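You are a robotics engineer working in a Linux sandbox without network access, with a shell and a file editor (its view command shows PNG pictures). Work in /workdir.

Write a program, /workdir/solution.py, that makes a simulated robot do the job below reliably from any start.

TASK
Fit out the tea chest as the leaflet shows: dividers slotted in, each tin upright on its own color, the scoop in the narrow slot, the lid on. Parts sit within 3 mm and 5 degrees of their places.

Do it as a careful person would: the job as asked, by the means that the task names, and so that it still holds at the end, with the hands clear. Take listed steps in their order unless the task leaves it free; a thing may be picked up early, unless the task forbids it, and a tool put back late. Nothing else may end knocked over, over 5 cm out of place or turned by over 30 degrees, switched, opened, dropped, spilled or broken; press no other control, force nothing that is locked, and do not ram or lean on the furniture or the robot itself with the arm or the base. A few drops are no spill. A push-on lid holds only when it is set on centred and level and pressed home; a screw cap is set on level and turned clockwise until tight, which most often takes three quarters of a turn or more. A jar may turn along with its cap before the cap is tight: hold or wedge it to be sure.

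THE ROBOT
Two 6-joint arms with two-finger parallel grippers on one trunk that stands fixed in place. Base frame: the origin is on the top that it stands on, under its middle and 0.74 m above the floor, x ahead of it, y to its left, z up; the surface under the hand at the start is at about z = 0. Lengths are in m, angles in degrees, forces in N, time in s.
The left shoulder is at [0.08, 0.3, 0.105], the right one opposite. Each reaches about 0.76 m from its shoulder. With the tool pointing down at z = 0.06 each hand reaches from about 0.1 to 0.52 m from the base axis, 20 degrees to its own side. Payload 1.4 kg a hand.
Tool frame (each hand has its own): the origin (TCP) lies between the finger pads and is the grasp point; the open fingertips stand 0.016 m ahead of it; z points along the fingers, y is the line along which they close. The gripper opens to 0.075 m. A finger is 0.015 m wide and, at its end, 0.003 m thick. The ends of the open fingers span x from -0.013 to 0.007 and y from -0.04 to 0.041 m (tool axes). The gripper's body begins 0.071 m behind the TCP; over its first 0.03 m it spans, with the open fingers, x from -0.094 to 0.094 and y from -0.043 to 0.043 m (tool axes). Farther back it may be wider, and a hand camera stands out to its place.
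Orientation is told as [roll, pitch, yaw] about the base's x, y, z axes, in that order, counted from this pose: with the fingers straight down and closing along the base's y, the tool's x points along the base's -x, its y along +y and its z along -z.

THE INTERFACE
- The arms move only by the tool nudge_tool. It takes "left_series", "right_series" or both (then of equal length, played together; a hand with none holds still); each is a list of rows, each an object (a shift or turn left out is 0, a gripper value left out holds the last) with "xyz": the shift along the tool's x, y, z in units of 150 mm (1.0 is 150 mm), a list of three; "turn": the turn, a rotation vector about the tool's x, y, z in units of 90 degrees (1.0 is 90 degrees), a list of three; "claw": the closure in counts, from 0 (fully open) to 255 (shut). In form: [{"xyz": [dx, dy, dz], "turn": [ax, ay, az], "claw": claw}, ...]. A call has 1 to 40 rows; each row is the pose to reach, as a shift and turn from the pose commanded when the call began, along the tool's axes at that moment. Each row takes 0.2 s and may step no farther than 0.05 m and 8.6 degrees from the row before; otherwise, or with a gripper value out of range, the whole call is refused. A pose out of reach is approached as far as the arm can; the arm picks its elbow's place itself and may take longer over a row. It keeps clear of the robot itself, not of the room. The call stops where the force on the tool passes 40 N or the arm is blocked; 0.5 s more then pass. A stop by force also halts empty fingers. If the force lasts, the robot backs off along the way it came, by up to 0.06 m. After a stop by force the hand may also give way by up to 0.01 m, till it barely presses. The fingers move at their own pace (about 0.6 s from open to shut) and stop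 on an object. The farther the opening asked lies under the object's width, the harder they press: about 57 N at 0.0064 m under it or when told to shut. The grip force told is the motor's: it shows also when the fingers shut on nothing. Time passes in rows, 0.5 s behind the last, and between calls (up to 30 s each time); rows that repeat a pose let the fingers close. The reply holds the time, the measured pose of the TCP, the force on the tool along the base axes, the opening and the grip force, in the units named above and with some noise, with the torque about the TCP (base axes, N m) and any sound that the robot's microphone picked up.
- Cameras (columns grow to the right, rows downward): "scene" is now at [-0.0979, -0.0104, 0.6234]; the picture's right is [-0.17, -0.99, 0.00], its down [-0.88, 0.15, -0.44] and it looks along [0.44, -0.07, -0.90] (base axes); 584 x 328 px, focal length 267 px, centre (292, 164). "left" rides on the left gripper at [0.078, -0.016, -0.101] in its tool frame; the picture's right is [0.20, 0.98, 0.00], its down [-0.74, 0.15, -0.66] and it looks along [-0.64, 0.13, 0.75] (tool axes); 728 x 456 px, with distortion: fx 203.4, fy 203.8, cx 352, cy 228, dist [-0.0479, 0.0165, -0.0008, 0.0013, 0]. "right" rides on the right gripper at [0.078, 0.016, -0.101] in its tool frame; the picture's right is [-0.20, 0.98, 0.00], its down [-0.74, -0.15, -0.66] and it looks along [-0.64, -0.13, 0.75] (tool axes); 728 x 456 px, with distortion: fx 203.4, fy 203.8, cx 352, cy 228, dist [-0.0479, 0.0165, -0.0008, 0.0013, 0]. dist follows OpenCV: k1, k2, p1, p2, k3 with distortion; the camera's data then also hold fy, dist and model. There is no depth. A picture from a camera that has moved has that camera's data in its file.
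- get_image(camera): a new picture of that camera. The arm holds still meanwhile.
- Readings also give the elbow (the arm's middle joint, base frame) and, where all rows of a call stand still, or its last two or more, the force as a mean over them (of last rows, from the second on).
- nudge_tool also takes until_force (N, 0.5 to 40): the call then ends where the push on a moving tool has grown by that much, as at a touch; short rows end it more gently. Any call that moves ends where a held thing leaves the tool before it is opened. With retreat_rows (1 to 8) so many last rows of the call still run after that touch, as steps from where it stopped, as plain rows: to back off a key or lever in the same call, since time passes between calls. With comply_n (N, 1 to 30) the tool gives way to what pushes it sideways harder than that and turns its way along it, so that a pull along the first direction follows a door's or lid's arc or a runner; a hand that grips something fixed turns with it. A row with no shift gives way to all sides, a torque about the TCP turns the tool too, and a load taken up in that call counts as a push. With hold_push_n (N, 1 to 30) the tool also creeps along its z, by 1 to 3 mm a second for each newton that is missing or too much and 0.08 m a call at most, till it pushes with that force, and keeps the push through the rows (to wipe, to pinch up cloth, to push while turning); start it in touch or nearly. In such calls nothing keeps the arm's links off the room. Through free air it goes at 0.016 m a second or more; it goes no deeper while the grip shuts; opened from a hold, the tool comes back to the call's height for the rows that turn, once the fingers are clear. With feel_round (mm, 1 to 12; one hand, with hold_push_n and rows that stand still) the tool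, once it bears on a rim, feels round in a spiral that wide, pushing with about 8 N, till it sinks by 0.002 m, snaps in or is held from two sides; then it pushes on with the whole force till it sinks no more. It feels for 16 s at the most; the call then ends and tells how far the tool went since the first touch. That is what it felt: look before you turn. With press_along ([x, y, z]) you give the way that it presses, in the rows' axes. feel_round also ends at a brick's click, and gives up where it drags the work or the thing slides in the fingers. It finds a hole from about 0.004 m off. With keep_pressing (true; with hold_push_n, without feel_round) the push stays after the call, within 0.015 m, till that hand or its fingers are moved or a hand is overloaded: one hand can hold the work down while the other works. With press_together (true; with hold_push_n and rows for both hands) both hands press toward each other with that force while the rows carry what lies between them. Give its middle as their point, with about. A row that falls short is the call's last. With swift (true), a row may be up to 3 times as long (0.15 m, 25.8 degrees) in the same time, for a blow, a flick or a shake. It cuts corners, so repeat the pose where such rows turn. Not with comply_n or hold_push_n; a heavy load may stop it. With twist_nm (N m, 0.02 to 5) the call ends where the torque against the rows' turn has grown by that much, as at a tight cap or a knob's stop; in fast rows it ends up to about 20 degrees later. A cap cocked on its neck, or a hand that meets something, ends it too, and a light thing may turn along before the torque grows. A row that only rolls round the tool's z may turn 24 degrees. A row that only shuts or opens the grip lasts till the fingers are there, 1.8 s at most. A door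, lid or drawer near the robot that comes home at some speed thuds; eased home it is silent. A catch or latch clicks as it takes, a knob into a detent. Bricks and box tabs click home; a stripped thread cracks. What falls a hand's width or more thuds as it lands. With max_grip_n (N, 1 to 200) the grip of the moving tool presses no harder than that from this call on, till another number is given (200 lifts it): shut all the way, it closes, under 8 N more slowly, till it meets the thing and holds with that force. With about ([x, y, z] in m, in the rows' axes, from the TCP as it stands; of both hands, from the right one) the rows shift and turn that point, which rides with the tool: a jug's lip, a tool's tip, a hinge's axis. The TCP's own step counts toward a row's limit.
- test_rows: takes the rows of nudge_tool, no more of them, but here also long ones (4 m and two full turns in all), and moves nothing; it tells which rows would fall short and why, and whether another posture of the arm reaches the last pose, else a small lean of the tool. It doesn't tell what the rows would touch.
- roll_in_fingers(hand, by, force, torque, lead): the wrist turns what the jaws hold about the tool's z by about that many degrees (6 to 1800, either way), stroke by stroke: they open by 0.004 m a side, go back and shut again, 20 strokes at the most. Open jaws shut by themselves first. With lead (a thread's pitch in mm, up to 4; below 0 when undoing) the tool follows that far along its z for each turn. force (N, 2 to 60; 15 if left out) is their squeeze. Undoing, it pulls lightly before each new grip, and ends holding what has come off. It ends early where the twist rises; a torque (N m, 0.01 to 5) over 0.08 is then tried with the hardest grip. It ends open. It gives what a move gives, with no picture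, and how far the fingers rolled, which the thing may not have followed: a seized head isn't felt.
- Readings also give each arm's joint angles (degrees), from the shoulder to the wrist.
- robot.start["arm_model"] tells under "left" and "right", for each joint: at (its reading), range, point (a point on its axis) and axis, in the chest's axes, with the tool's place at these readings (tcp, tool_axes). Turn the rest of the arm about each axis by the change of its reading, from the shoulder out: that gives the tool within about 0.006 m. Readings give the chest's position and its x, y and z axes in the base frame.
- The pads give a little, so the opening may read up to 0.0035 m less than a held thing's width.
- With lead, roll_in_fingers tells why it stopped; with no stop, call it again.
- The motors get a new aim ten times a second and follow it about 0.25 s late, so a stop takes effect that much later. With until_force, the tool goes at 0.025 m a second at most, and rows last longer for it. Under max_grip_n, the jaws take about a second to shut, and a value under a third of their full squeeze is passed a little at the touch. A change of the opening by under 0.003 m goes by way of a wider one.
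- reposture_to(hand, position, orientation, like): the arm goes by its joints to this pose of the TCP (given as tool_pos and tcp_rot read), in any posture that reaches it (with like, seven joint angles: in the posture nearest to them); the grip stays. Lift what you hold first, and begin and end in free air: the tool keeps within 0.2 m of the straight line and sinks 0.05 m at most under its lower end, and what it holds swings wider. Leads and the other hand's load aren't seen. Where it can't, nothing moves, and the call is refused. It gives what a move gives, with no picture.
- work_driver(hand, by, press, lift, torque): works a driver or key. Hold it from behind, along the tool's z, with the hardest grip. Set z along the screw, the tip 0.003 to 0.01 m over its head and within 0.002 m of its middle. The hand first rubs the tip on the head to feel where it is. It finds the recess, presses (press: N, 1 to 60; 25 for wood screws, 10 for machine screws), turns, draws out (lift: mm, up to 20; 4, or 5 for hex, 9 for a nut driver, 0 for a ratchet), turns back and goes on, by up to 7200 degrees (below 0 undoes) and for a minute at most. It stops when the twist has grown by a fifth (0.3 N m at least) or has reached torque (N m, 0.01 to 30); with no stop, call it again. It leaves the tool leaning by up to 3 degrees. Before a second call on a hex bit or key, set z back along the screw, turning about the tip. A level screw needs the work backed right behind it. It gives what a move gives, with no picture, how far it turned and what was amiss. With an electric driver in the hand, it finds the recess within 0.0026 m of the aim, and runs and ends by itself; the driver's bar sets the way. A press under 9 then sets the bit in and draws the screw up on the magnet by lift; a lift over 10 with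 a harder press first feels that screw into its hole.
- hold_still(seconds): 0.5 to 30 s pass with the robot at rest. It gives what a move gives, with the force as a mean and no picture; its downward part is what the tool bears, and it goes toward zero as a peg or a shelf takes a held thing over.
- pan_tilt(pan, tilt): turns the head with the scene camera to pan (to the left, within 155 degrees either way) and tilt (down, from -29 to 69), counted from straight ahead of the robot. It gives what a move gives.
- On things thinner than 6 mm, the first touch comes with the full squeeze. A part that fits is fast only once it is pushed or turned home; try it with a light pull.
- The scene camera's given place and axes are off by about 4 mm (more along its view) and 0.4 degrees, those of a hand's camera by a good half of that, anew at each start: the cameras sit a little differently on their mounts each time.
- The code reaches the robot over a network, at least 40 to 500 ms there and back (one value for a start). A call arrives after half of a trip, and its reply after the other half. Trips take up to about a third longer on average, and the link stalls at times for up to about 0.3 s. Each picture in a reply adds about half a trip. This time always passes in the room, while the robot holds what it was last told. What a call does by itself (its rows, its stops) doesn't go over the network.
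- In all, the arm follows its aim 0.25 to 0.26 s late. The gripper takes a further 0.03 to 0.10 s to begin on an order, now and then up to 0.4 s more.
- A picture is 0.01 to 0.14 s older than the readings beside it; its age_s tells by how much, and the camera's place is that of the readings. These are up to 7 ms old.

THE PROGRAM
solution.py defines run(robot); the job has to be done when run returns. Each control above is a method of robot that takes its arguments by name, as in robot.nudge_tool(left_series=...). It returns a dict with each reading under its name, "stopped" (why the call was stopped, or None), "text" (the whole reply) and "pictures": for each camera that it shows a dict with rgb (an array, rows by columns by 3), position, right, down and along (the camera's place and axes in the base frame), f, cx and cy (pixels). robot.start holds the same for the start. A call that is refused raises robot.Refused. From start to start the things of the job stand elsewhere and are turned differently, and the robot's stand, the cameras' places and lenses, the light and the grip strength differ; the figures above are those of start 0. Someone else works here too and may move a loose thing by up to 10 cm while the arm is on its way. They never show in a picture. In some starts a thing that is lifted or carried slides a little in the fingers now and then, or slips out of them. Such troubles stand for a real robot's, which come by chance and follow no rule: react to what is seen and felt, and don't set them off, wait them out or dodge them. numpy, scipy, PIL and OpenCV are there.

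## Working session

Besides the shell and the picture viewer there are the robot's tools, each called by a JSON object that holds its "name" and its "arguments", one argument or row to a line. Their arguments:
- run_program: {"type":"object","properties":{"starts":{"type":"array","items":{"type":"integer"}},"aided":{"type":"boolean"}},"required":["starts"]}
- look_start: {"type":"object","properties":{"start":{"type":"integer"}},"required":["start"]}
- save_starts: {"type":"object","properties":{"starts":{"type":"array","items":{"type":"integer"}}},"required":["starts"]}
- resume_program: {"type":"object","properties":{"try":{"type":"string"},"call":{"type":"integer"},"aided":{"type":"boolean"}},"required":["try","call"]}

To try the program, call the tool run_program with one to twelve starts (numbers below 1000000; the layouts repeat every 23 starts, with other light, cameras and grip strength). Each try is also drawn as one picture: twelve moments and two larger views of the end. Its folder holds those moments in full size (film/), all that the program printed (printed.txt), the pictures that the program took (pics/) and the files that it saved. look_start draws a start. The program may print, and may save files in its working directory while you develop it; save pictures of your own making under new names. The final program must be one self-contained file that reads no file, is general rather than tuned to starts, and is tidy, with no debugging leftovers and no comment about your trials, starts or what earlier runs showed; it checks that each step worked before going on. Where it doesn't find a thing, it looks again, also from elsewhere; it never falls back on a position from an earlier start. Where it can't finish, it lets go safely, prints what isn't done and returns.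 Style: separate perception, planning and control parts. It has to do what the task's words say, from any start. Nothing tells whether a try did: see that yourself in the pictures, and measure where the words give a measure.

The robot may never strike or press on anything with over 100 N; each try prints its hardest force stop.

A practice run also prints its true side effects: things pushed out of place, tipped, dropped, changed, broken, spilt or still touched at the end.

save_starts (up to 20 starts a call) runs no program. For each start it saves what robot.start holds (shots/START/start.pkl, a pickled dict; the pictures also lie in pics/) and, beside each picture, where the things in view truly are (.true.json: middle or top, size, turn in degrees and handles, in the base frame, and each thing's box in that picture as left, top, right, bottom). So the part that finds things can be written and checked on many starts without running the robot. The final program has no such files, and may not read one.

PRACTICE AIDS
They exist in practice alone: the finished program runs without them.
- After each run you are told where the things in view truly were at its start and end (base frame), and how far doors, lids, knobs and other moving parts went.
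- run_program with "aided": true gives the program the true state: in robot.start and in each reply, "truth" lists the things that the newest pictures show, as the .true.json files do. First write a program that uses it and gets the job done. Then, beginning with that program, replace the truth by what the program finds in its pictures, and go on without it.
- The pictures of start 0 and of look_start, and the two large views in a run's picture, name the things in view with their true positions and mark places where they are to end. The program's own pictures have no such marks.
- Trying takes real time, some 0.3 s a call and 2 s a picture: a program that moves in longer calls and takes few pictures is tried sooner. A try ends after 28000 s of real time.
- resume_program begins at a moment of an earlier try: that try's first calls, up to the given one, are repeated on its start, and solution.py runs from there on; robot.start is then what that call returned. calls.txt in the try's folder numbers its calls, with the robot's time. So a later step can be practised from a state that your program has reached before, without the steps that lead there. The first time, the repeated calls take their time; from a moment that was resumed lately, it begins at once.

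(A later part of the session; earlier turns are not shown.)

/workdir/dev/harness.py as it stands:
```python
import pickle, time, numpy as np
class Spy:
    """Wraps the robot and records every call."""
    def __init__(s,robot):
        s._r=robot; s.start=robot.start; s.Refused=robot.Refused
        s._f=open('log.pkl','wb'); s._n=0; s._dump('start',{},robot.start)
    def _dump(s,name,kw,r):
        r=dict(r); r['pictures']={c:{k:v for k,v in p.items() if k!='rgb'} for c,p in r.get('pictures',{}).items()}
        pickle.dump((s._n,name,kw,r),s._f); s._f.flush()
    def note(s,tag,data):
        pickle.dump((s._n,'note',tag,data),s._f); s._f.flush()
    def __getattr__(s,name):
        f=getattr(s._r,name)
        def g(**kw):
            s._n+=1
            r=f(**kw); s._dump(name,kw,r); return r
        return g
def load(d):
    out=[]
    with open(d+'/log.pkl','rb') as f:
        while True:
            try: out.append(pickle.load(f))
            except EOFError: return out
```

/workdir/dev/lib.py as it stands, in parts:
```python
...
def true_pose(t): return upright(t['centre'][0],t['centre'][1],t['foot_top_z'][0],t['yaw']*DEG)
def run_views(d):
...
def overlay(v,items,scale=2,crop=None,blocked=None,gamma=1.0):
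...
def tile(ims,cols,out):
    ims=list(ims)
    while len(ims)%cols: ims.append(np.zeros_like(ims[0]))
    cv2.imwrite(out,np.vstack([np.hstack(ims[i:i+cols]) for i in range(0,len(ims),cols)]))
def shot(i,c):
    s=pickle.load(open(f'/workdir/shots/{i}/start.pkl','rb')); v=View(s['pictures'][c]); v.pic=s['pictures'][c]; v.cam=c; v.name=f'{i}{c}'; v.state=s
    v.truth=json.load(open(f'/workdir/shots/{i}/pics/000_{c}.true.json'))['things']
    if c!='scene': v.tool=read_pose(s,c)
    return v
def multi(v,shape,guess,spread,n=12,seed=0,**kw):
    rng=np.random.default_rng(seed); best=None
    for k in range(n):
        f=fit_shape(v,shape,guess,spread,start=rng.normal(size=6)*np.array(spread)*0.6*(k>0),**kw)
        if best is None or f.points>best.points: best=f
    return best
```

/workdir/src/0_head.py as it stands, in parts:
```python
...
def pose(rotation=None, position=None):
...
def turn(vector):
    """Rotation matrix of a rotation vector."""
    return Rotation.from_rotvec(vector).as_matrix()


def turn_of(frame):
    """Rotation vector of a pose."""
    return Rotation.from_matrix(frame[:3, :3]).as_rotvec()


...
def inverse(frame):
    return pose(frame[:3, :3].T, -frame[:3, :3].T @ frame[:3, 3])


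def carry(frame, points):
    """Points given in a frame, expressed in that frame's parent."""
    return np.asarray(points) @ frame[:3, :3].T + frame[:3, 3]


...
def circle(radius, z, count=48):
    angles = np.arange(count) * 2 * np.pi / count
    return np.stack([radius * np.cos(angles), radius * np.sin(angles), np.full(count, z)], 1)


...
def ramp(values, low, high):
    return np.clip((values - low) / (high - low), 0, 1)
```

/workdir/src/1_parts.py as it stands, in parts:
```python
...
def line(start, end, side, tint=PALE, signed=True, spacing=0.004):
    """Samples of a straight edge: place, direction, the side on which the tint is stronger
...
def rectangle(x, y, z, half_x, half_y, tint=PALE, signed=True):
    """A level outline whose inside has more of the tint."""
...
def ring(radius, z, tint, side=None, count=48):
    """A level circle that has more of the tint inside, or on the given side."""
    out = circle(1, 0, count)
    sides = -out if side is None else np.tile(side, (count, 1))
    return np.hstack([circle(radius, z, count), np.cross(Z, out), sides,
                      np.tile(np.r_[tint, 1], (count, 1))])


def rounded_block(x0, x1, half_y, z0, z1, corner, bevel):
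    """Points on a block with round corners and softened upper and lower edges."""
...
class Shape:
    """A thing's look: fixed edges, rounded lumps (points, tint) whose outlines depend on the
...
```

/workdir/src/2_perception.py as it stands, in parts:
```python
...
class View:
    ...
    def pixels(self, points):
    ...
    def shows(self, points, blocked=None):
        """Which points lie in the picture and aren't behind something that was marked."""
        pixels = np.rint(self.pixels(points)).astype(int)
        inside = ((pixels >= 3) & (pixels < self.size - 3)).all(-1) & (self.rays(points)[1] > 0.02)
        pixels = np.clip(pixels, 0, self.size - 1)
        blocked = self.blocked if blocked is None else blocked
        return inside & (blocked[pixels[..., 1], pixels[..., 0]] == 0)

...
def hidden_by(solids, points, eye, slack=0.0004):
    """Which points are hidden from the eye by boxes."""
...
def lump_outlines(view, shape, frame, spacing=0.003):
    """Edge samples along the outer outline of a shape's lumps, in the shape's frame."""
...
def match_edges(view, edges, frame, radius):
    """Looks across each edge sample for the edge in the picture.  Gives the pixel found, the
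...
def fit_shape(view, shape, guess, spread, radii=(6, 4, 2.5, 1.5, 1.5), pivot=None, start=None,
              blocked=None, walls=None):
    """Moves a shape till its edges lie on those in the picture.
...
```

View /workdir/view/a.png

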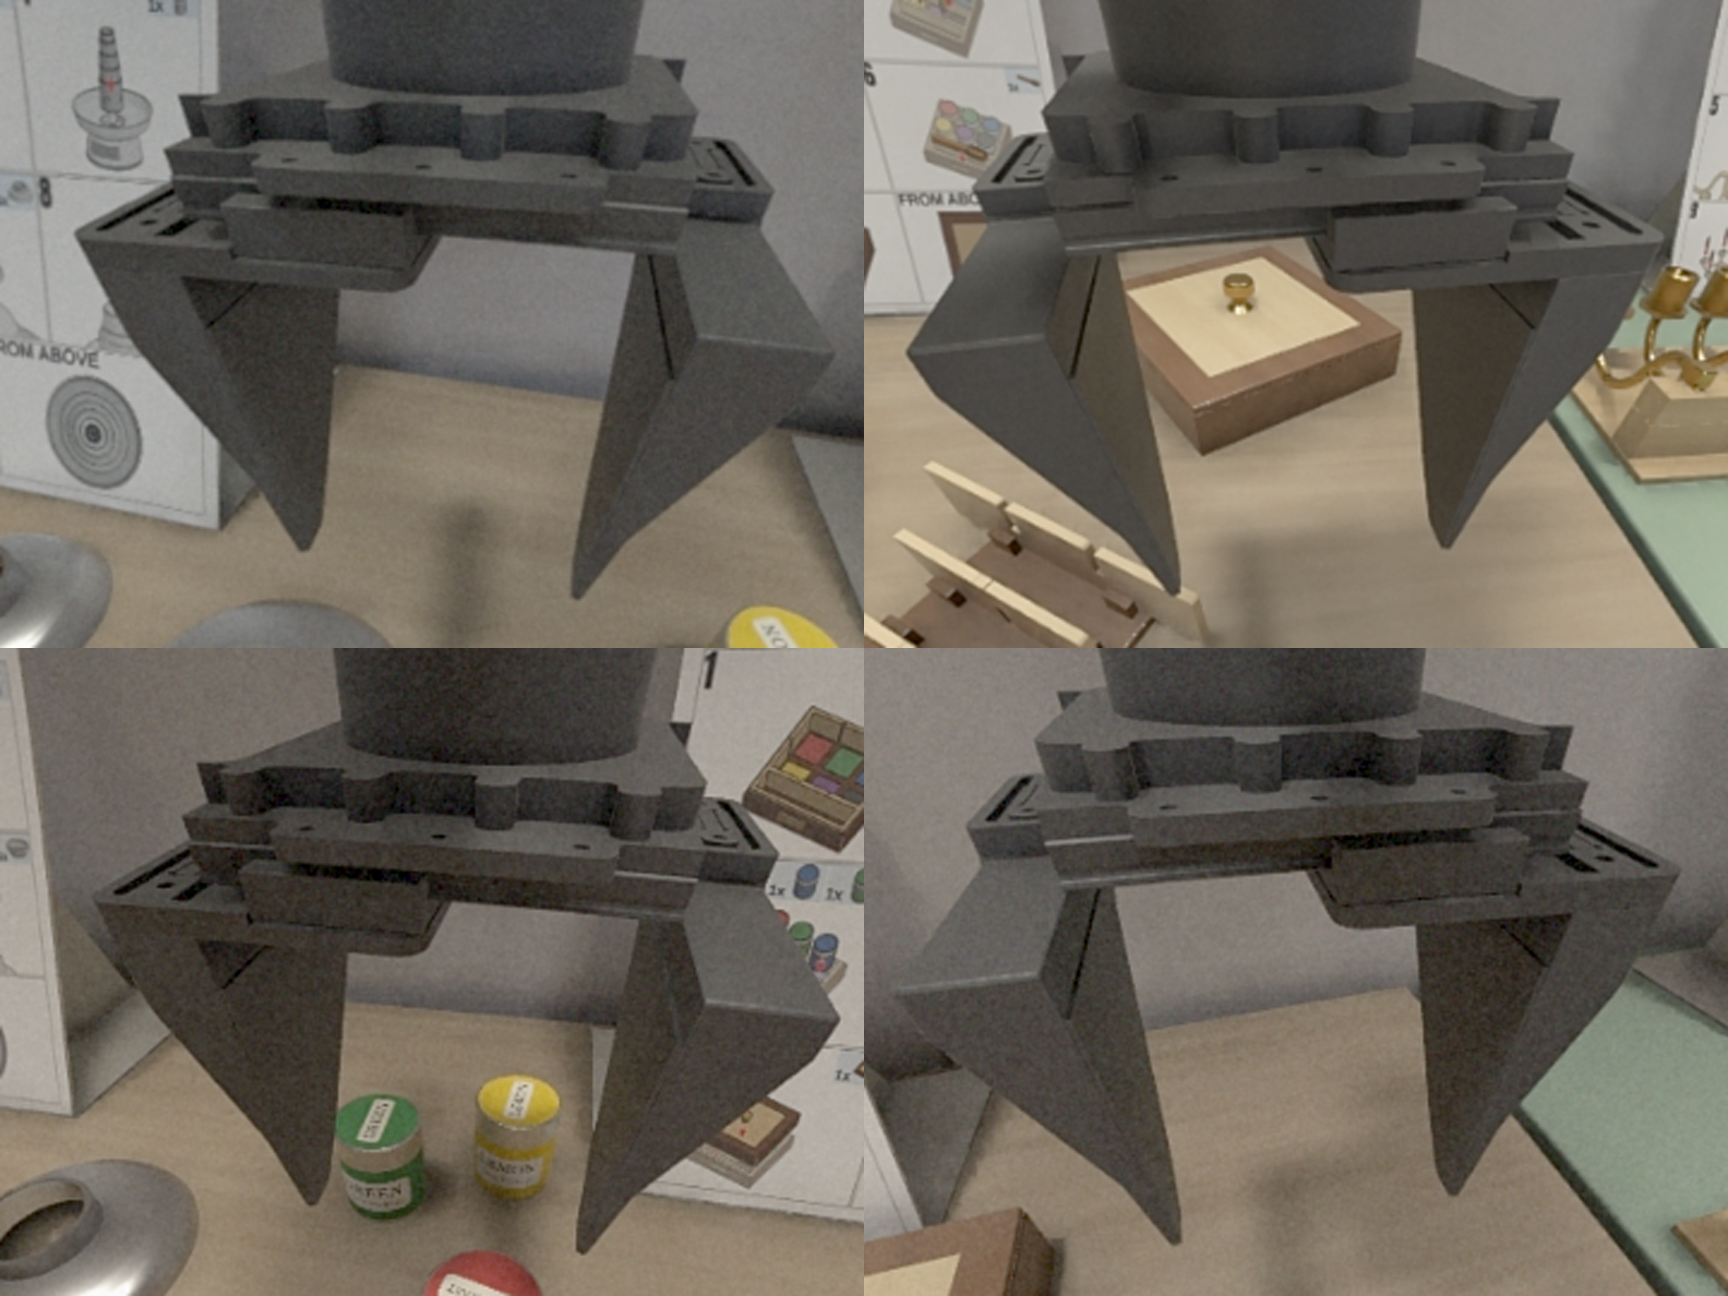

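```bash
cd /workdir && cat > dev/cal_finger.py <<'EOF'
from lib import *
from scipy.optimize import least_squares
v=shot(3,'right')
def ray(X,Y):
    u=np.array([[[539.5-(X-864)/2.4,439.5-Y/2.4]]]); K=np.array([[v.focal[0],0,v.centre[0]],[0,v.focal[1],v.centre[1]],[0,0,1]])
    f=cv2.undistortPoints(u,K,np.array(v.distortion))[0,0]; C=inverse(v.tool)@v.pose
    return C[:3,3],C[:3,:3]@np.r_[f,1]
def hit(p,ax,val):
    o,d=ray(*p); return o+d*(val-o[ax])/d[ax]
segs=[((1122,290),(1178,562),1,.0375),((1138,548),(950,400),0,.008),((1168,589),(1143,554),0,.008),
      ((1414,300),(1428,510),1,-.0375),((1454,539),(1478,501),0,.008),((1484,493),(1615,326),0,.008),((1130,251),(1300,239),0,-.045)]
for a,b,ax,val in segs: print(hit(a,ax,val)*1e3,hit(b,ax,val)*1e3)
E=np.array([[hit(a,ax,val),hit(b,ax,val)] for a,b,ax,val in segs])
sides=[Y,-Y,-Y,-Y,Y,Y,-Z]
def shape(E,m): return Shape([line(a*[1,m,1],b*[1,m,1],s*[1,m,1],-PALE,spacing=0.002) for (a,b),s in zip(E,sides)])
V=[shot(i,c) for i in range(23) for c in('left','right')]
sp=[.002,.002,.002,.25*DEG,.25*DEG,.25*DEG]
for w in V: w.relative; w._relative=np.log(w.relative)
for it in range(5):
    F=[]
    for w in V:
        m=1 if w.cam=='right' else -1
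        F.append(fit_shape(w,shape(E,m),w.tool,sp,radii=(8,5,3,2,1.5),pivot=w.pose))
    D=np.array([(inverse(w.tool)@f.pose)[:3,3]*[1,1 if w.cam=='right' else -1,1] for w,f in zip(V,F)])
    print('mean',D.mean(0)*1e3,'sd',D.std(0)*1e3,'L',D[::2].mean(0)*1e3,'R',D[1::2].mean(0)*1e3,'support',np.percentile([f.support for f in F],[0,10,50]))
    for k,(a,b,ax,val) in enumerate(segs):
        obs=[]
        for w,f in zip(V,F):
            m=1 if w.cam=='right' else -1
            e=line(E[k,0]*[1,m,1],E[k,1]*[1,m,1],sides[k]*[1,m,1],-PALE,spacing=0.002); fo,n,c=match_edges(w,e,f.pose,3)
            d=E[k,1]-E[k,0]; s=((e[:,:3]*[1,m,1]-E[k,0])@d)/(d@d); obs.append((w,f.pose,m,s,fo,n,c>0.05))
        N=np.cross(np.eye(3)[ax],d); N/=np.linalg.norm(N)
        def res(x): return np.concatenate([((w.pixels(carry(T,(E[k,0]+s[:,None]*d+(x[0]+s*(x[1]-x[0]))[:,None]*N*1e-3)*[1,m,1]))-fo)*n).sum(1)[g] for w,T,m,s,fo,n,g in obs])
        x=least_squares(res,[0,0],loss='cauchy',f_scale=.4).x; E[k]+=np.outer(x,N)*1e-3
        if it==4: print(k,x,np.median(np.abs(res(x))))
    E+=D.mean(0)
print(np.round(E*1e3,2).tolist()); print(np.c_[D*1e3,[f.support for f in F]])
tile([overlay(w,[(shape(E,1 if w.cam=='right' else -1),f.pose)],2,(330,220)) for w,f in list(zip(V,F))[:6]],3,'view/a.png')
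EOF
python dev/cal_finger.py
```

```text
[-45.637  37.5   -46.915] [-7.918 37.5   15.654]
[  8.     40.715 -13.167] [  8.     57.931 -56.117]
[ 8.    38.127  4.838] [  8.     40.245 -10.755]
[-41.574 -37.5   -38.784] [ -7.421 -37.5     9.794]
[  8.    -38.286   4.546] [  8.    -41.328 -10.229]
[  8.    -42.183 -12.985] [  8.    -57.027 -55.74 ]
[-45.     33.132 -55.975] [-45.     -6.951 -55.407]
mean [1.424 0.853 1.142] sd [1.724 1.709 2.622] L [1.87  0.964 0.641] R [0.978 0.743 1.644] support [0.49  0.543 0.682]
mean [-0.072 -0.053  0.13 ] sd [1.702 1.711 2.322] L [ 0.383  0.126 -0.381] R [-0.526 -0.232  0.641] support [0.702 0.785 0.944]
mean [ 0.073  0.016 -0.067] sd [1.701 1.708 2.326] L [ 0.528  0.193 -0.579] R [-0.381 -0.161  0.445] support [0.748 0.861 0.954]
mean [ 0.07   0.019 -0.132] sd [1.703 1.707 2.312] L [ 0.524  0.196 -0.629] R [-0.384 -0.158  0.365] support [0.702 0.858 0.95 ]
mean [ 0.041  0.013 -0.033] sd [1.7   1.707 2.311] L [ 0.495  0.189 -0.528] R [-0.413 -0.163  0.461] support [0.755 0.864 0.947]
0 [ 0.009 -0.208] 0.23423669364554356
1 [-0.011  0.041] 0.11609467240413604
2 [-0.035 -0.02 ] 0.10364470195360097
3 [-0.004 -0.011] 0.2580829955454283
4 [0.031 0.022] 0.1250626877793254
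5 [ 0.019 -0.016] 0.11037746095150969
6 [-0.005  0.01 ] 0.10869316788570735
[[[-45.7, 38.35, -44.92], [-9.38, 38.35, 18.48]], [[9.54, 41.54, -12.14], [9.54, 59.06, -54.96]], [[9.54, 39.48, 5.94], [9.54, 42.2, -9.57]], [[-41.42, -36.65, -36.76], [-6.22, -36.65, 11.08]], [[9.54, -37.75, 5.65], [9.54, -40.42, -9.2]], [[9.54, -40.18, -12.35], [9.54, -57.4, -54.27]], [[-43.46, 33.98, -54.73], [-43.46, -6.11, -54.9]]]
[[-0.391 -2.731 -1.781  0.921]
 [ 1.304 -0.208 -0.001  0.967]
 [ 1.766  0.248 -0.148  0.98 ]
 [-1.24   0.824 -2.566  0.934]
 [ 3.477  1.253 -3.951  0.974]
 [-1.272  0.826 -1.025  0.987]
 [ 1.376  1.806 -1.467  0.974]
 [-1.475 -0.914 -0.827  0.98 ]
 [ 0.402 -0.076 -1.723  0.934]
 [-2.015  0.453 -2.06   0.934]
 [-1.096 -1.367  2.072  0.94 ]
 [ 2.323  0.29  -2.463  0.967]
 [ 0.903 -2.701  2.492  0.974]
 [-0.595 -0.12  -3.33   0.881]
 [ 1.696  1.151 -0.707  0.96 ]
 [-0.732  0.39   2.503  0.881]
 [-0.025  1.102  0.675  0.934]
 [ 1.19   0.371  3.976  0.901]
 [-1.292  1.808 -0.851  0.947]
 [-0.796  2.175  1.76   0.868]
 [ 1.391 -1.754  1.685  0.954]
 [ 3.584 -1.794 -0.996  0.947]
 [-1.093  0.422  1.779  0.94 ]
 [-1.095 -2.539  2.895  0.967]
 [-1.108 -1.734  3.643  0.861]
 [-1.316 -2.884 -2.452  0.828]
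 [ 0.093 -1.356 -0.934  0.954]
 [-0.081  1.871 -2.89   0.868]
 [ 2.728  2.896 -4.126  0.96 ]
 [-3.69  -1.452  2.162  0.934]
 [ 1.539  0.588 -2.076  0.921]
 [-1.367  3.88   2.36   0.974]
 [ 0.555  2.373 -5.447  0.755]
 [ 1.541 -0.783  2.197  0.868]
 [-0.489 -0.527 -0.537  0.96 ]
 [-3.282 -1.81   2.864  0.967]
 [ 0.976  0.196 -0.374  0.947]
 [-2.953  0.188 -1.558  0.947]
 [ 0.552  1.122 -0.626  0.974]
 [ 0.534 -3.203  2.714  0.96 ]
 [-3.495  0.879  1.906  0.974]
 [ 0.441 -1.914  2.832  0.854]
 [ 0.824  1.757  0.301  0.947]
 [ 1.669  3.57   2.541  0.834]
 [ 2.088 -0.998 -1.954  0.96 ]
 [-0.18  -0.971  1.978  0.954]]
```

```bash
cd /workdir && cat > dev/t5.py <<'EOF'
from lib import *
import collections
S=collections.defaultdict(list)
def things(i):
    out=[]
    for c in ('scene','left','right'):
        for t in json.load(open(f'/workdir/shots/{i}/pics/000_{c}.true.json'))['things']:
            if not any(u['name']==t['name'] and u['centre']==t['centre'] for u in out): out.append(t)
    return out
im=np.full((4*330,6*300,3),255,np.uint8)
for i in range(23):
    ox,oy=(i%6)*300,(i//6)*330
    def px(p): return np.c_[ox+150-p[:,1]*165,oy+230-p[:,0]*165].astype(np.int32)
    for t in things(i):
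        S[t['name']].append(t['centre']+t['size']+[t['yaw']])
        c=carry(true_pose(t),np.array([[1,1,0],[1,-1,0],[-1,-1,0],[-1,1,0]])*np.array(t['size'])/2)
        col=(0,0,255) if 'tin' in t['name'] else (0,140,255) if 'scoop' in t['name'] else (0,128,0) if 'divider' in t['name'] else (255,0,0) if 'tea' in t['name'] else (128,128,128)
        if np.abs(t['centre'][1])<0.9: cv2.polylines(im,[px(c)],True,col,1)
    for p in px(np.array([[0,0],[.06,.3],[.06,-.3]])): cv2.circle(im,tuple(int(x) for x in p),8,(0,0,0),1)
    cv2.putText(im,str(i),(ox+5,oy+300),0,.6,(0,0,0)); cv2.rectangle(im,(ox,oy),(ox+300,oy+330),(200,200,200))
cv2.imwrite('view/a.png',im)
for k,v in S.items():
    v=np.array(v); print(k,len(v),v.min(0),v.max(0))
print([len([t for t in things(i) if 'tea' in t['name'] or 'divider' in t['name']]) for i in range(23)])
EOF
python dev/t5.py
```

```text
tea chest 23 [   0.22    -0.32     0.023    0.19     0.177    0.046 -174.   ] [  0.384   0.193   0.023   0.19    0.177   0.046 176.   ]
long divider 23 [   0.165   -0.568    0.027    0.172    0.005    0.038 -124.   ] [  0.303  -0.03    0.027   0.172   0.005   0.038 -54.   ]
short divider 45 [   0.099   -0.552    0.027    0.115    0.005    0.038 -124.   ] [  0.271  -0.028   0.027   0.115   0.005   0.038 -54.   ]
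red tea tin 23 [   0.078   -0.289    0.03     0.047    0.047    0.06  -175.   ] [  0.568   0.489   0.03    0.047   0.047   0.06  167.   ]
green tea tin 23 [   0.071   -0.111    0.03     0.047    0.047    0.06  -178.   ] [  0.609   0.578   0.03    0.047   0.047   0.06  133.   ]
blue tea tin 23 [   0.068   -0.127    0.03     0.047    0.047    0.06  -179.   ] [  0.522   0.54    0.03    0.047   0.047   0.06  175.   ]
yellow tea tin 23 [   0.182   -0.204    0.03     0.047    0.047    0.06  -172.   ] [  0.611   0.603   0.03    0.047   0.047   0.06  162.   ]
purple tea tin 23 [   0.067   -0.148    0.03     0.047    0.047    0.06  -173.   ] [  0.516   0.562   0.03    0.047   0.047   0.06  178.   ]
black tea tin 23 [   0.131   -0.361    0.03     0.047    0.047    0.06  -176.   ] [  0.654   0.542   0.03    0.047   0.047   0.06  175.   ]
tea scoop 23 [   0.073   -0.23     0.009    0.15     0.03     0.018 -180.   ] [  0.455   0.517   0.009   0.15    0.03    0.018 170.   ]
tea chest lid 23 [   0.37    -0.631    0.032    0.19     0.177    0.064 -172.   ] [ 0.491 -0.076  0.032  0.19   0.177  0.064 83.   ]
large tier 15 [  0.37    0.22    0.017   0.144   0.144   0.033 -90.   ] [  0.42    0.52    0.017   0.144   0.144   0.033 -90.   ]
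small tier 17 [  0.205   0.21    0.017   0.09    0.09    0.033 -90.   ] [  0.255   0.71    0.017   0.09    0.09    0.033 -90.   ]
leaflet 8 [  0.569  -0.18    0.133   0.42    0.193   0.265 -90.   ] [  0.619   0.126   0.133   0.42    0.193   0.265 -88.   ]
medium tier 8 [  0.39    0.385   0.017   0.116   0.116   0.033 -90.   ] [  0.44    0.535   0.017   0.116   0.116   0.033 -90.   ]
candelabra arm 24 [ 0.349 -0.616  0.051  0.127  0.036  0.077  0.   ] [ 0.349 -0.416  0.051  0.127  0.036  0.077  0.   ]
crown 9 [  0.275   0.315   0.011   0.058   0.058   0.021 -90.   ] [  0.275   0.415   0.011   0.058   0.058   0.021 -90.   ]
divider rest 12 [   0.162   -0.426    0.01     0.11     0.1      0.02  -124.   ] [  0.253  -0.128   0.01    0.11    0.1     0.02  -62.   ]
[12, 12, 12, 13, 13, 13, 12, 12, 13, 12, 13, 13, 13, 13, 12, 12, 13, 13, 13, 11, 12, 13, 12]
```

View /workdir/view/a.png

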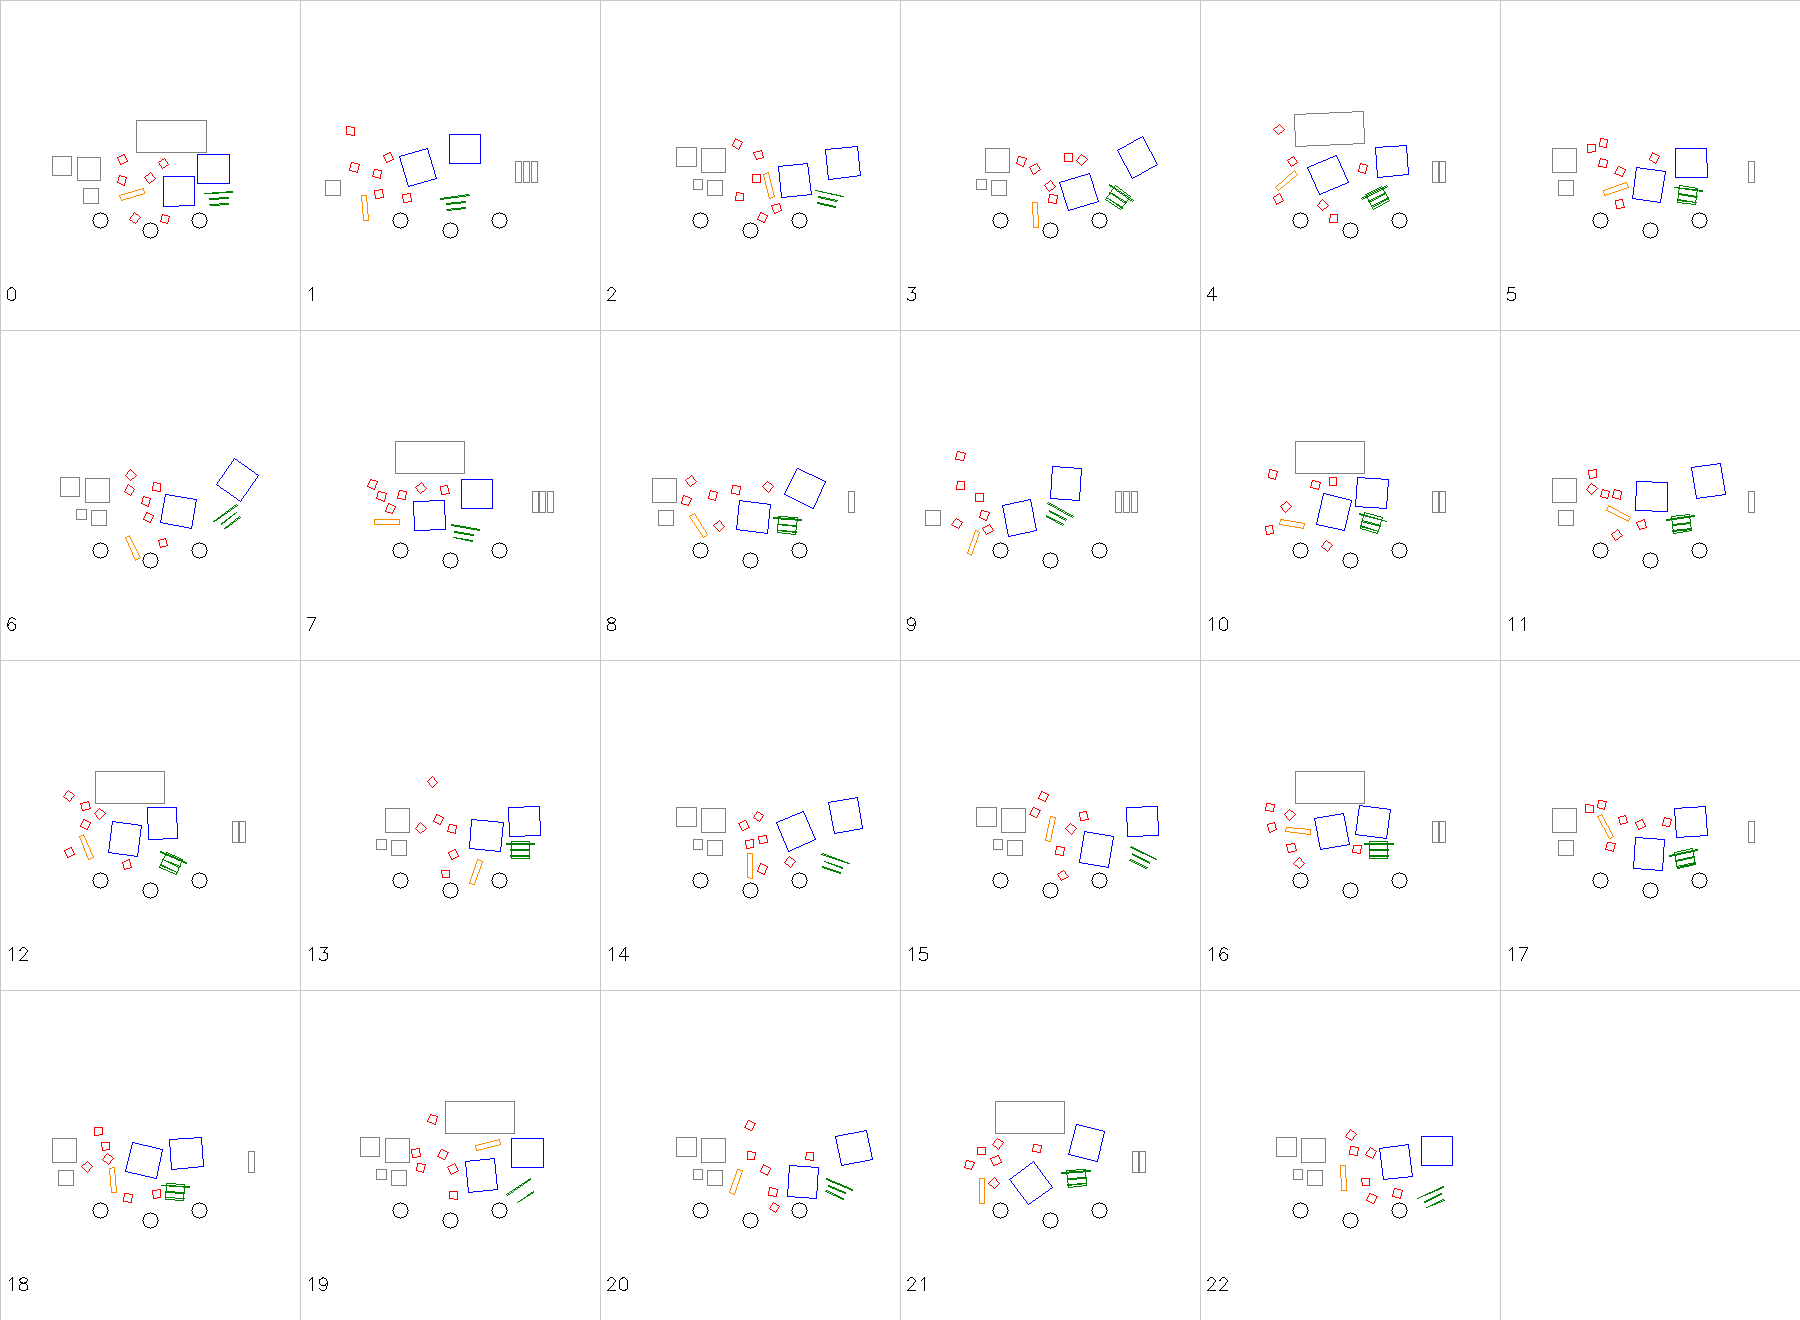

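```bash
cd /workdir && cat > dev/t6.py <<'EOF'
from lib import *
V=run_views('runs/006_start8')+run_views('runs/007_start8'); N={v.name:v for v in V}
tr={}
for t in shot(8,'scene').truth: tr.setdefault(t['name'],true_pose(t))
ims=[]
for n,k,z,w in [('039_left','green tea tin',.03,110),('036_left','green tea tin',.03,110),('029_left','yellow tea tin',.03,120),('043_left','black tea tin',.03,110),('043_left','green tea tin',.03,170),('025_left','yellow tea tin',.03,170),
  ('007_left','tea scoop',.01,210),('013_left','tea scoop',.01,200),('032_left','tea scoop',.01,300),('020_left','tea scoop',.01,210),('081_right','tea chest lid',.05,90),('089_right','tea chest lid',.05,90)]:
    v=N[n]; u=v.pixels(carry(tr[k],[0,0,z])); im=cv2.getRectSubPix((255*(v.pic['rgb'][:,:,::-1]/255.)**0.8).astype(np.uint8),(w,w),tuple(float(x) for x in u))
    ims.append(cv2.resize(im[::-1,::-1],(440,440),interpolation=cv2.INTER_CUBIC))
tile(ims,4,'view/a.png')
EOF
python dev/t6.py
```

```text
(no output)
```

View /workdir/view/a.png

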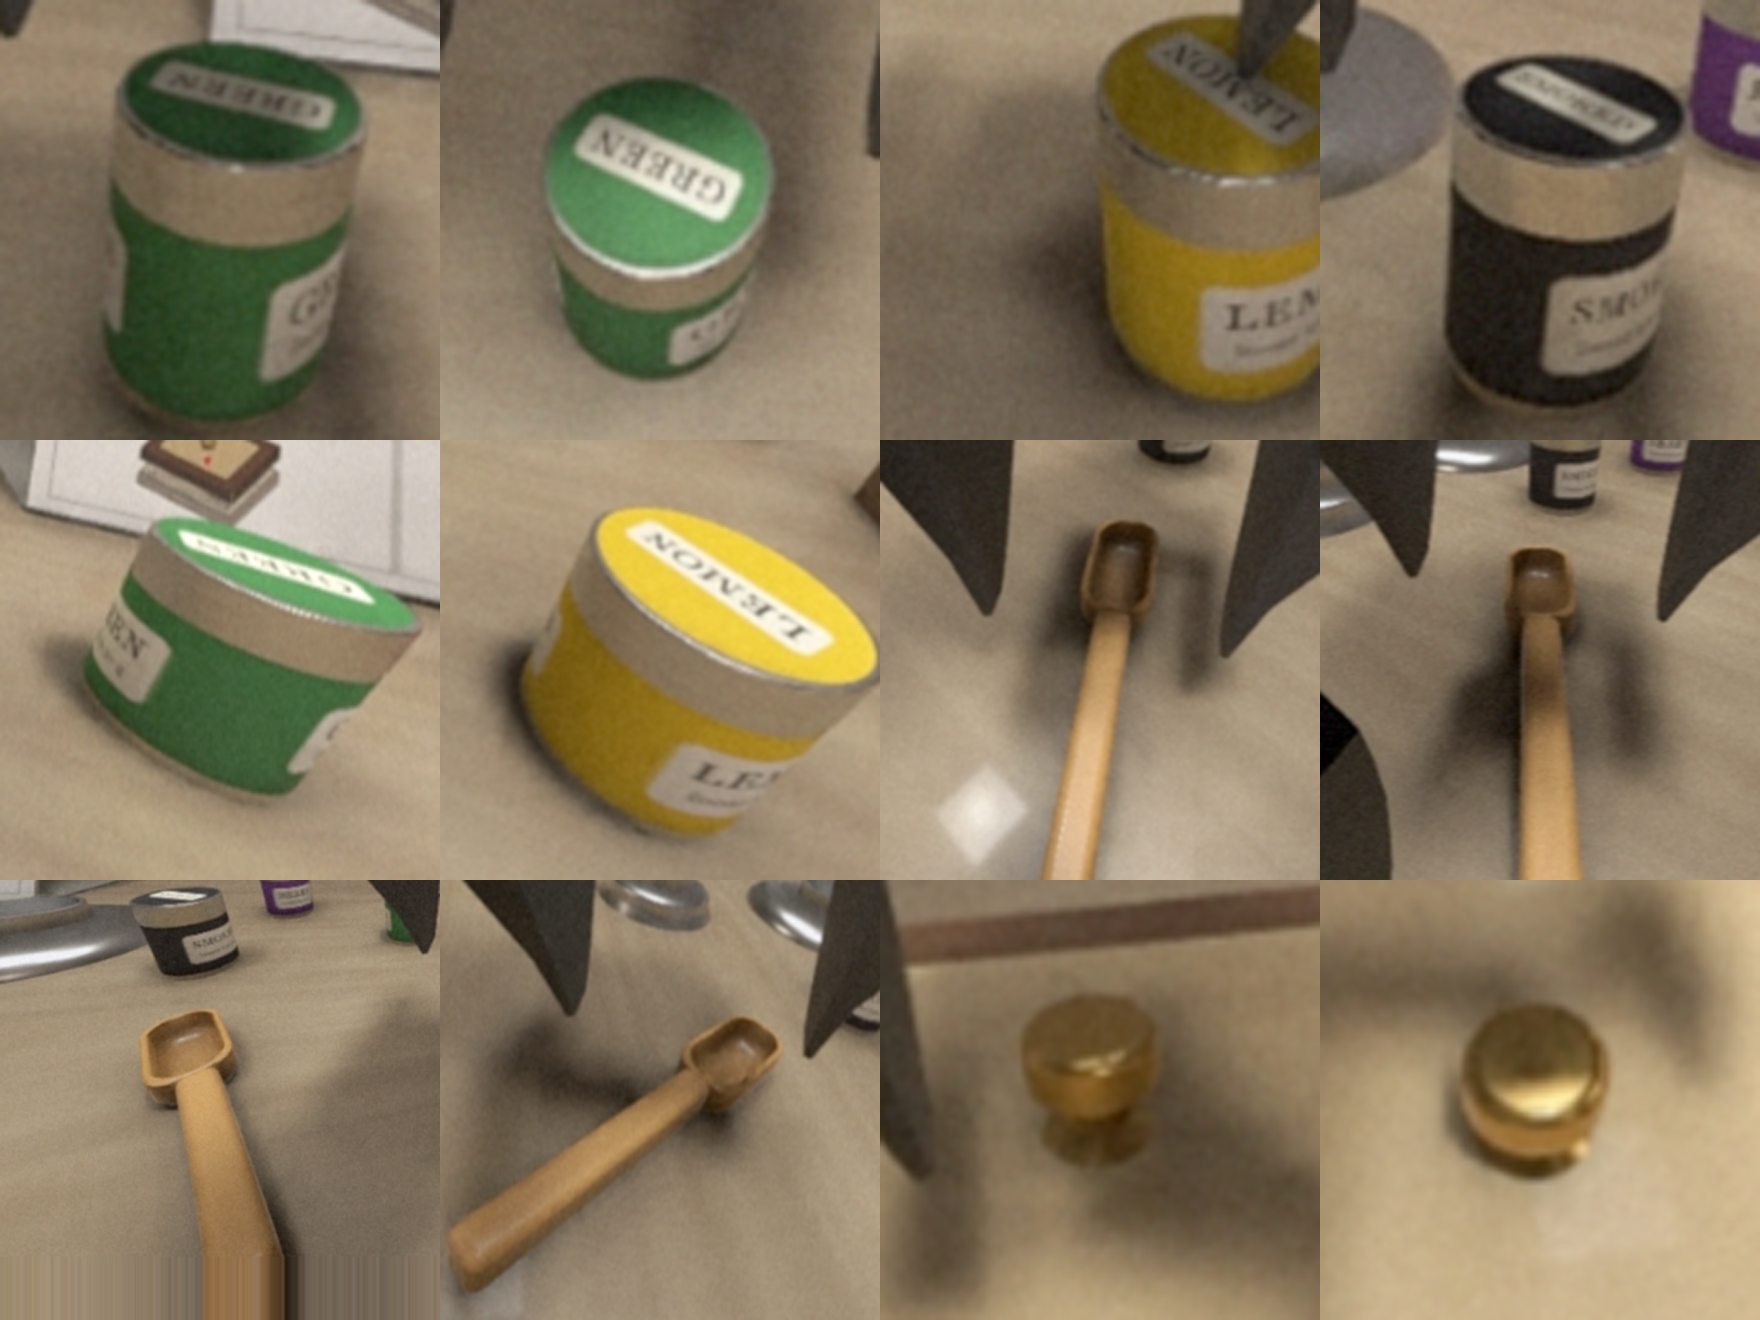

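```bash
cd /workdir && cat > dev/cal.py <<'EOF'
from lib import *
def visible_edges(v,shape,T,blocked=None):
    e=shape.edges[~hidden_by(shape.solids,shape.edges[:,:3],carry(inverse(T),v.pose[:3,3]))]; e=np.vstack([e,lump_outlines(v,shape,T)])
    return e[v.shows(carry(T,e[:,:3]),blocked)]
def calibrate(make,par,cases,spread,rounds=8,free=None,sig=3.0,rad=2.5):
    """cases: [view, key, pose]; Gauss-Newton with nearest-sample correspondences"""
    free=free or list(par)
    for rnd in range(rounds):
        n=len(free); H=np.zeros((n+6*len(cases),)*2); g=np.zeros(len(H)); allr=[]
        r_=rad if rnd<rounds-3 else 1.5
        for i,c in enumerate(cases):
            v,key,T=c; S=make(par,key); T=c[2]=fit_shape(v,S,T,spread,radii=(r_,r_)).pose
            e=visible_edges(v,S,T); f,nn,con=match_edges(v,e,T,r_); P=carry(T,e[:,:3]); u=v.pixels(P); r=((u-f)*nn).sum(1)
            w=ramp(con,.015,.1)/(1+(r/(.4*r_))**2)**2/.3**2; Jm=np.zeros((len(e),len(H))); allr.append(r[con>.05])
            for k,name in enumerate(free):
                p=dict(par); p[name]+=0.2; e2=visible_edges(v,make(p,key),T); P2=carry(T,e2[:,:3]); u2=v.pixels(P2); t2=v.pixels(P2+1e-4*e2[:,3:6]@T[:3,:3].T)-u2; t2/=np.linalg.norm(t2,axis=1,keepdims=True)+1e-12
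                d=u2[None]-u[:,None]; j=np.argmin((d**2).sum(2)+50*np.abs(nn@t2.T),1); d=u2[j]-u; n2=t2[j][:,::-1]*[-1,1]; n2*=np.sign((n2*nn).sum(1))[:,None]
                Jm[:,k]=np.clip((d*n2).sum(1)/0.2,-4,4)
            pull=np.stack([((v.pixels(P+1e-5*a)-u)*nn).sum(1)/1e-5 for a in T[:3,:3].T],1); Jm[:,n+6*i:n+6*i+6]=np.hstack([pull,np.cross(e[:,:3],pull)])
            H+=Jm.T@(Jm*w[:,None]); g+=Jm.T@(w*r); H[n+6*i:n+6*i+6,n+6*i:n+6*i+6]+=np.diag(1/np.square(spread))
        H[:n,:n]+=np.eye(n)/0.5**2
        x=-np.linalg.solve(H,g)
        for k,name in enumerate(free): par[name]+=x[k]
        for i,c in enumerate(cases): c[2]=c[2]@pose(turn(x[n+6*i+3:][:3]),x[n+6*i:][:3])
        print({k:round(float(q),2) for k,q in par.items()},'med',np.median(np.abs(np.concatenate(allr))).round(3))
    return par
EOF
cat > dev/cal2.py <<'EOF'
from cal import *
V=run_views('runs/006_start8')+run_views('runs/007_start8'); N={v.name:v for v in V}
tr={}
for t in shot(8,'scene').truth: tr.setdefault(t['name'],true_pose(t))
sp=[.008,.008,.004,2*DEG,2*DEG,3*DEG]
def tin(p,colour):
    g={k:x/1e3 for k,x in p.items()}; tint=TINTS[colour]
    cap=np.vstack([circle(TIN_RADIUS,g['band']),circle(TIN_RADIUS,TIN_HEIGHT-.001)]); can=np.vstack([circle(g['body'],g['foot']),circle(g['body'],g['band']+.002)])
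    core=[box(-0.021,0.021,-0.009,0.009,0,TIN_HEIGHT-0.001),box(-0.009,0.009,-0.021,0.021,0,TIN_HEIGHT-0.001),box(-0.016,0.016,-0.016,0.016,0,TIN_HEIGHT-0.001)]
    return Shape([ring(g['disc'],TIN_HEIGHT,tint),ring(TIN_RADIUS,g['band'],tint,-Z)],[(can,tint),(cap,None)],core)
def scoop(p,_):
    g={k:x/1e3 for k,x in p.items()}; tint=TINTS['scoop']
    h=rounded_block(-.075,.036,g['half'],0,g['top'],g['hc'],min(g['hb'],g['hc'])); s=(h[:,0]+.075)/.111; h[:,1]*=1+s*g['taper']/g['half']; h[:,2]+=s*g['rise']+g['z0']*(1-h[:,2]/g['top'])
    return Shape(lumps=[(h,tint),(rounded_block(g['b0'],.075,.015,0,.018,g['bc'],g['bb']),tint)])
def lid(p,_):
    g={k:x/1e3 for k,x in p.items()}
    return Shape([rectangle(0,0,g['top'],g['ix'],g['iy']),rectangle(0,0,g['top']-g['drop'],0.095,0.0885,-PALE,signed=False),rectangle(0,0,0,0.095,0.0885,-PALE)],solids=[box(-0.095,0.095,-0.0885,0.0885,0,g['top']-g['drop'])])
def run(make,par,lst,cr,sc,out,sp=sp):
    cases=[[N[n],key,multi(N[n],make(par,key),tr[name],sp,25,radii=(10,6,4,2.5,1.5)).pose] for n,key,name in lst]
    calibrate(make,par,cases,sp,12)
    for (v,k,T),(n,_,name) in zip(cases,lst): D=inverse(tr[name])@T; print(n,D[:3,3]*1e3,turn_of(D)/DEG,fit_shape(v,make(par,k),T,sp,radii=(1.5,))[1:])
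    tile([cv2.resize(overlay(v,[(make(par,k),T)],sc,cr),(440,440)) for v,k,T in cases[:8]],4,out)
w=sys.argv[1]
if w=='tin': run(tin,dict(disc=22,band=45,body=22.7,foot=3),[(n+'_left',c,c+' tea tin') for n,c in [('039','green'),('036','green'),('029','yellow'),('043','black'),('043','green'),('025','yellow'),('041','black'),('034','yellow'),('032','yellow'),('036','red'),('039','red'),('041','green'),('027','yellow'),('004','yellow')]],(130,130),3.4,'view/a.png')
if w=='scoop': run(scoop,dict(half=7,top=14,hc=4,hb=3,taper=0,rise=0,z0=0,b0=30,bc=10,bb=2),[(n+'_left',0,'tea scoop') for n in '007 013 020 022 029 004 009 027 011 034'.split()],(220,220),2,'view/b.png')
if w=='lid': run(lid,dict(top=40,ix=72,iy=65.5,drop=.5),[(n+'_right',0,'tea chest lid') for n in '079 081 077 084 086 089 091 065 074'.split()],(380,380),1.2,'view/c.png')
EOF
python dev/cal2.py tin | tail -18 & python dev/cal2.py scoop > /tmp/s.txt; wait; tail -14 /tmp/s.txt; python dev/cal2.py lid | tail -13; python -c "
import cv2,numpy as np; cv2.imwrite('view/d.png',np.vstack([cv2.imread(f'view/{c}.png')[:h] for c,h in zip('abc',(440,880,440))]))"
```

```text
{'disc': 22.28, 'band': 43.8, 'body': 23.52, 'foot': 3.46} med 0.159
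{'disc': 22.26, 'band': 43.79, 'body': 23.53, 'foot': 3.47} med 0.156
{'disc': 22.27, 'band': 43.78, 'body': 23.54, 'foot': 3.46} med 0.147
{'disc': 22.27, 'band': 43.76, 'body': 23.57, 'foot': 3.46} med 0.148
039_left [-0.649 -5.938 -6.459] [1.949 0.894 3.287] (0.5901639344262295, 72)
036_left [ 1.332  1.901 -3.204] [ 0.137 -1.129 -3.712] (0.6605504587155964, 72)
029_left [ 0.797  6.226 -5.959] [ 5.236  3.028 -1.294] (0.13559322033898305, 16)
043_left [ 0.283  7.116 -5.522] [-0.992 -1.673 -0.526] (0.8770491803278688, 107)
043_left [ -3.224 -11.822  -2.893] [ 0.699  1.482 -7.341] (0.784, 98)
025_left [-0.444 -3.377 -4.269] [ 1.285  1.922 -4.344] (0.7768595041322314, 94)
041_left [ 7.064 -1.509 -2.332] [-2.549 -1.865 11.716] (0.8392857142857143, 94)
034_left [-5.404 11.009  7.328] [3.537 1.548 1.026] (0.13513513513513514, 15)
032_left [-13.132  10.651   1.583] [ 4.412 -2.33   0.73 ] (0.19327731092436976, 23)
036_left [ 0.399 -1.93  -5.097] [-0.531  2.773 -0.435] (0.85, 102)
039_left [ 8.54  -4.046 -5.289] [-0.528  1.615  3.704] (0.8455284552845529, 104)
041_left [-8.229 -2.184 -1.613] [2.136 1.29  0.874] (0.7622950819672131, 93)
027_left [ 4.746  3.431 -4.499] [11.173  2.434  0.303] (0.125, 15)
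004_left [-2.78  -4.328 -1.722] [1.433 2.151 5.222] (0.7815126050420168, 93)
{'half': 6.01, 'top': 13.2, 'hc': 3.3, 'hb': 2.43, 'taper': -0.02, 'rise': 0.83, 'z0': -3.03, 'b0': 24.11, 'bc': 10.71, 'bb': 5.39} med 0.232
{'half': 5.98, 'top': 13.17, 'hc': 3.19, 'hb': 2.3, 'taper': -0.01, 'rise': 0.86, 'z0': -3.16, 'b0': 23.93, 'bc': 10.78, 'bb': 5.39} med 0.232
{'half': 5.93, 'top': 12.89, 'hc': 2.95, 'hb': 2.15, 'taper': -0.01, 'rise': 1.15, 'z0': -3.58, 'b0': 23.77, 'bc': 10.94, 'bb': 5.33} med 0.223
{'half': 5.9, 'top': 12.69, 'hc': 2.77, 'hb': 2.04, 'taper': -0.01, 'rise': 1.41, 'z0': -3.87, 'b0': 23.51, 'bc': 11.19, 'bb': 5.24} med 0.209
007_left [-10.788  -3.821  12.401] [-4.894  5.014  2.021] (0.7024793388429752, 85)
013_left [-6.834 -0.565  9.647] [-0.942  9.201  0.483] (0.9152542372881356, 108)
020_left [-2.881 -4.366  2.854] [-5.703  6.433  2.443] (0.7478991596638656, 89)
022_left [-3.288 -4.544  4.243] [-4.659  7.323  2.621] (0.8235294117647058, 98)
029_left [-5.56   4.798  6.227] [-4.907  4.765  3.087] (0.8559322033898306, 101)
004_left [-9.561  1.061 13.848] [3.453 7.172 0.114] (0.8524590163934426, 104)
009_left [-7.194  0.097  6.99 ] [1.357 8.945 1.513] (0.9304347826086956, 107)
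027_left [-5.602  3.499  5.137] [-4.997  4.704  3.061] (0.8813559322033898, 104)
011_left [-6.309 -0.737  8.546] [-0.318  8.789  0.444] (0.9067796610169492, 107)
034_left [-8.678  5.658 10.562] [-5.86   6.407  3.448] (0.8220338983050848, 97)
{'top': 41.52, 'ix': 71.27, 'iy': 64.72, 'drop': 1.55} med 0.095
{'top': 41.47, 'ix': 71.27, 'iy': 64.77, 'drop': 1.54} med 0.087
{'top': 41.46, 'ix': 71.27, 'iy': 64.78, 'drop': 1.52} med 0.083
{'top': 41.47, 'ix': 71.27, 'iy': 64.79, 'drop': 1.52} med 0.084
079_right [-1.017  0.902 -3.125] [-0.13  -0.048 -3.192] (0.8707692307692307, 283)
081_right [ 1.353 -5.095 -0.693] [-1.166 -0.816 -3.162] (0.9230769230769231, 276)
077_right [-15.492   4.595  -7.64 ] [ 0.35  -0.86  -2.986] (0.9672131147540983, 236)
084_right [-1.293  1.265 -2.754] [-0.412  0.24  -2.617] (1.0, 237)
086_right [-0.573 -0.444 -2.44 ] [-0.643  0.197 -3.616] (0.9961685823754789, 260)
089_right [-0.844 -1.827 -2.197] [-0.741  0.177 -3.297] (1.0, 264)
091_right [ 1.069 -0.763 -2.39 ] [-0.706 -0.177 -2.84 ] (0.875, 287)
065_right [-7.932  2.88  -3.541] [ 0.089 -0.292 -2.515] (1.0, 254)
074_right [-12.618  -0.242  -1.151] [-0.373 -0.209 -3.948] (0.9827586206896551, 114)
```

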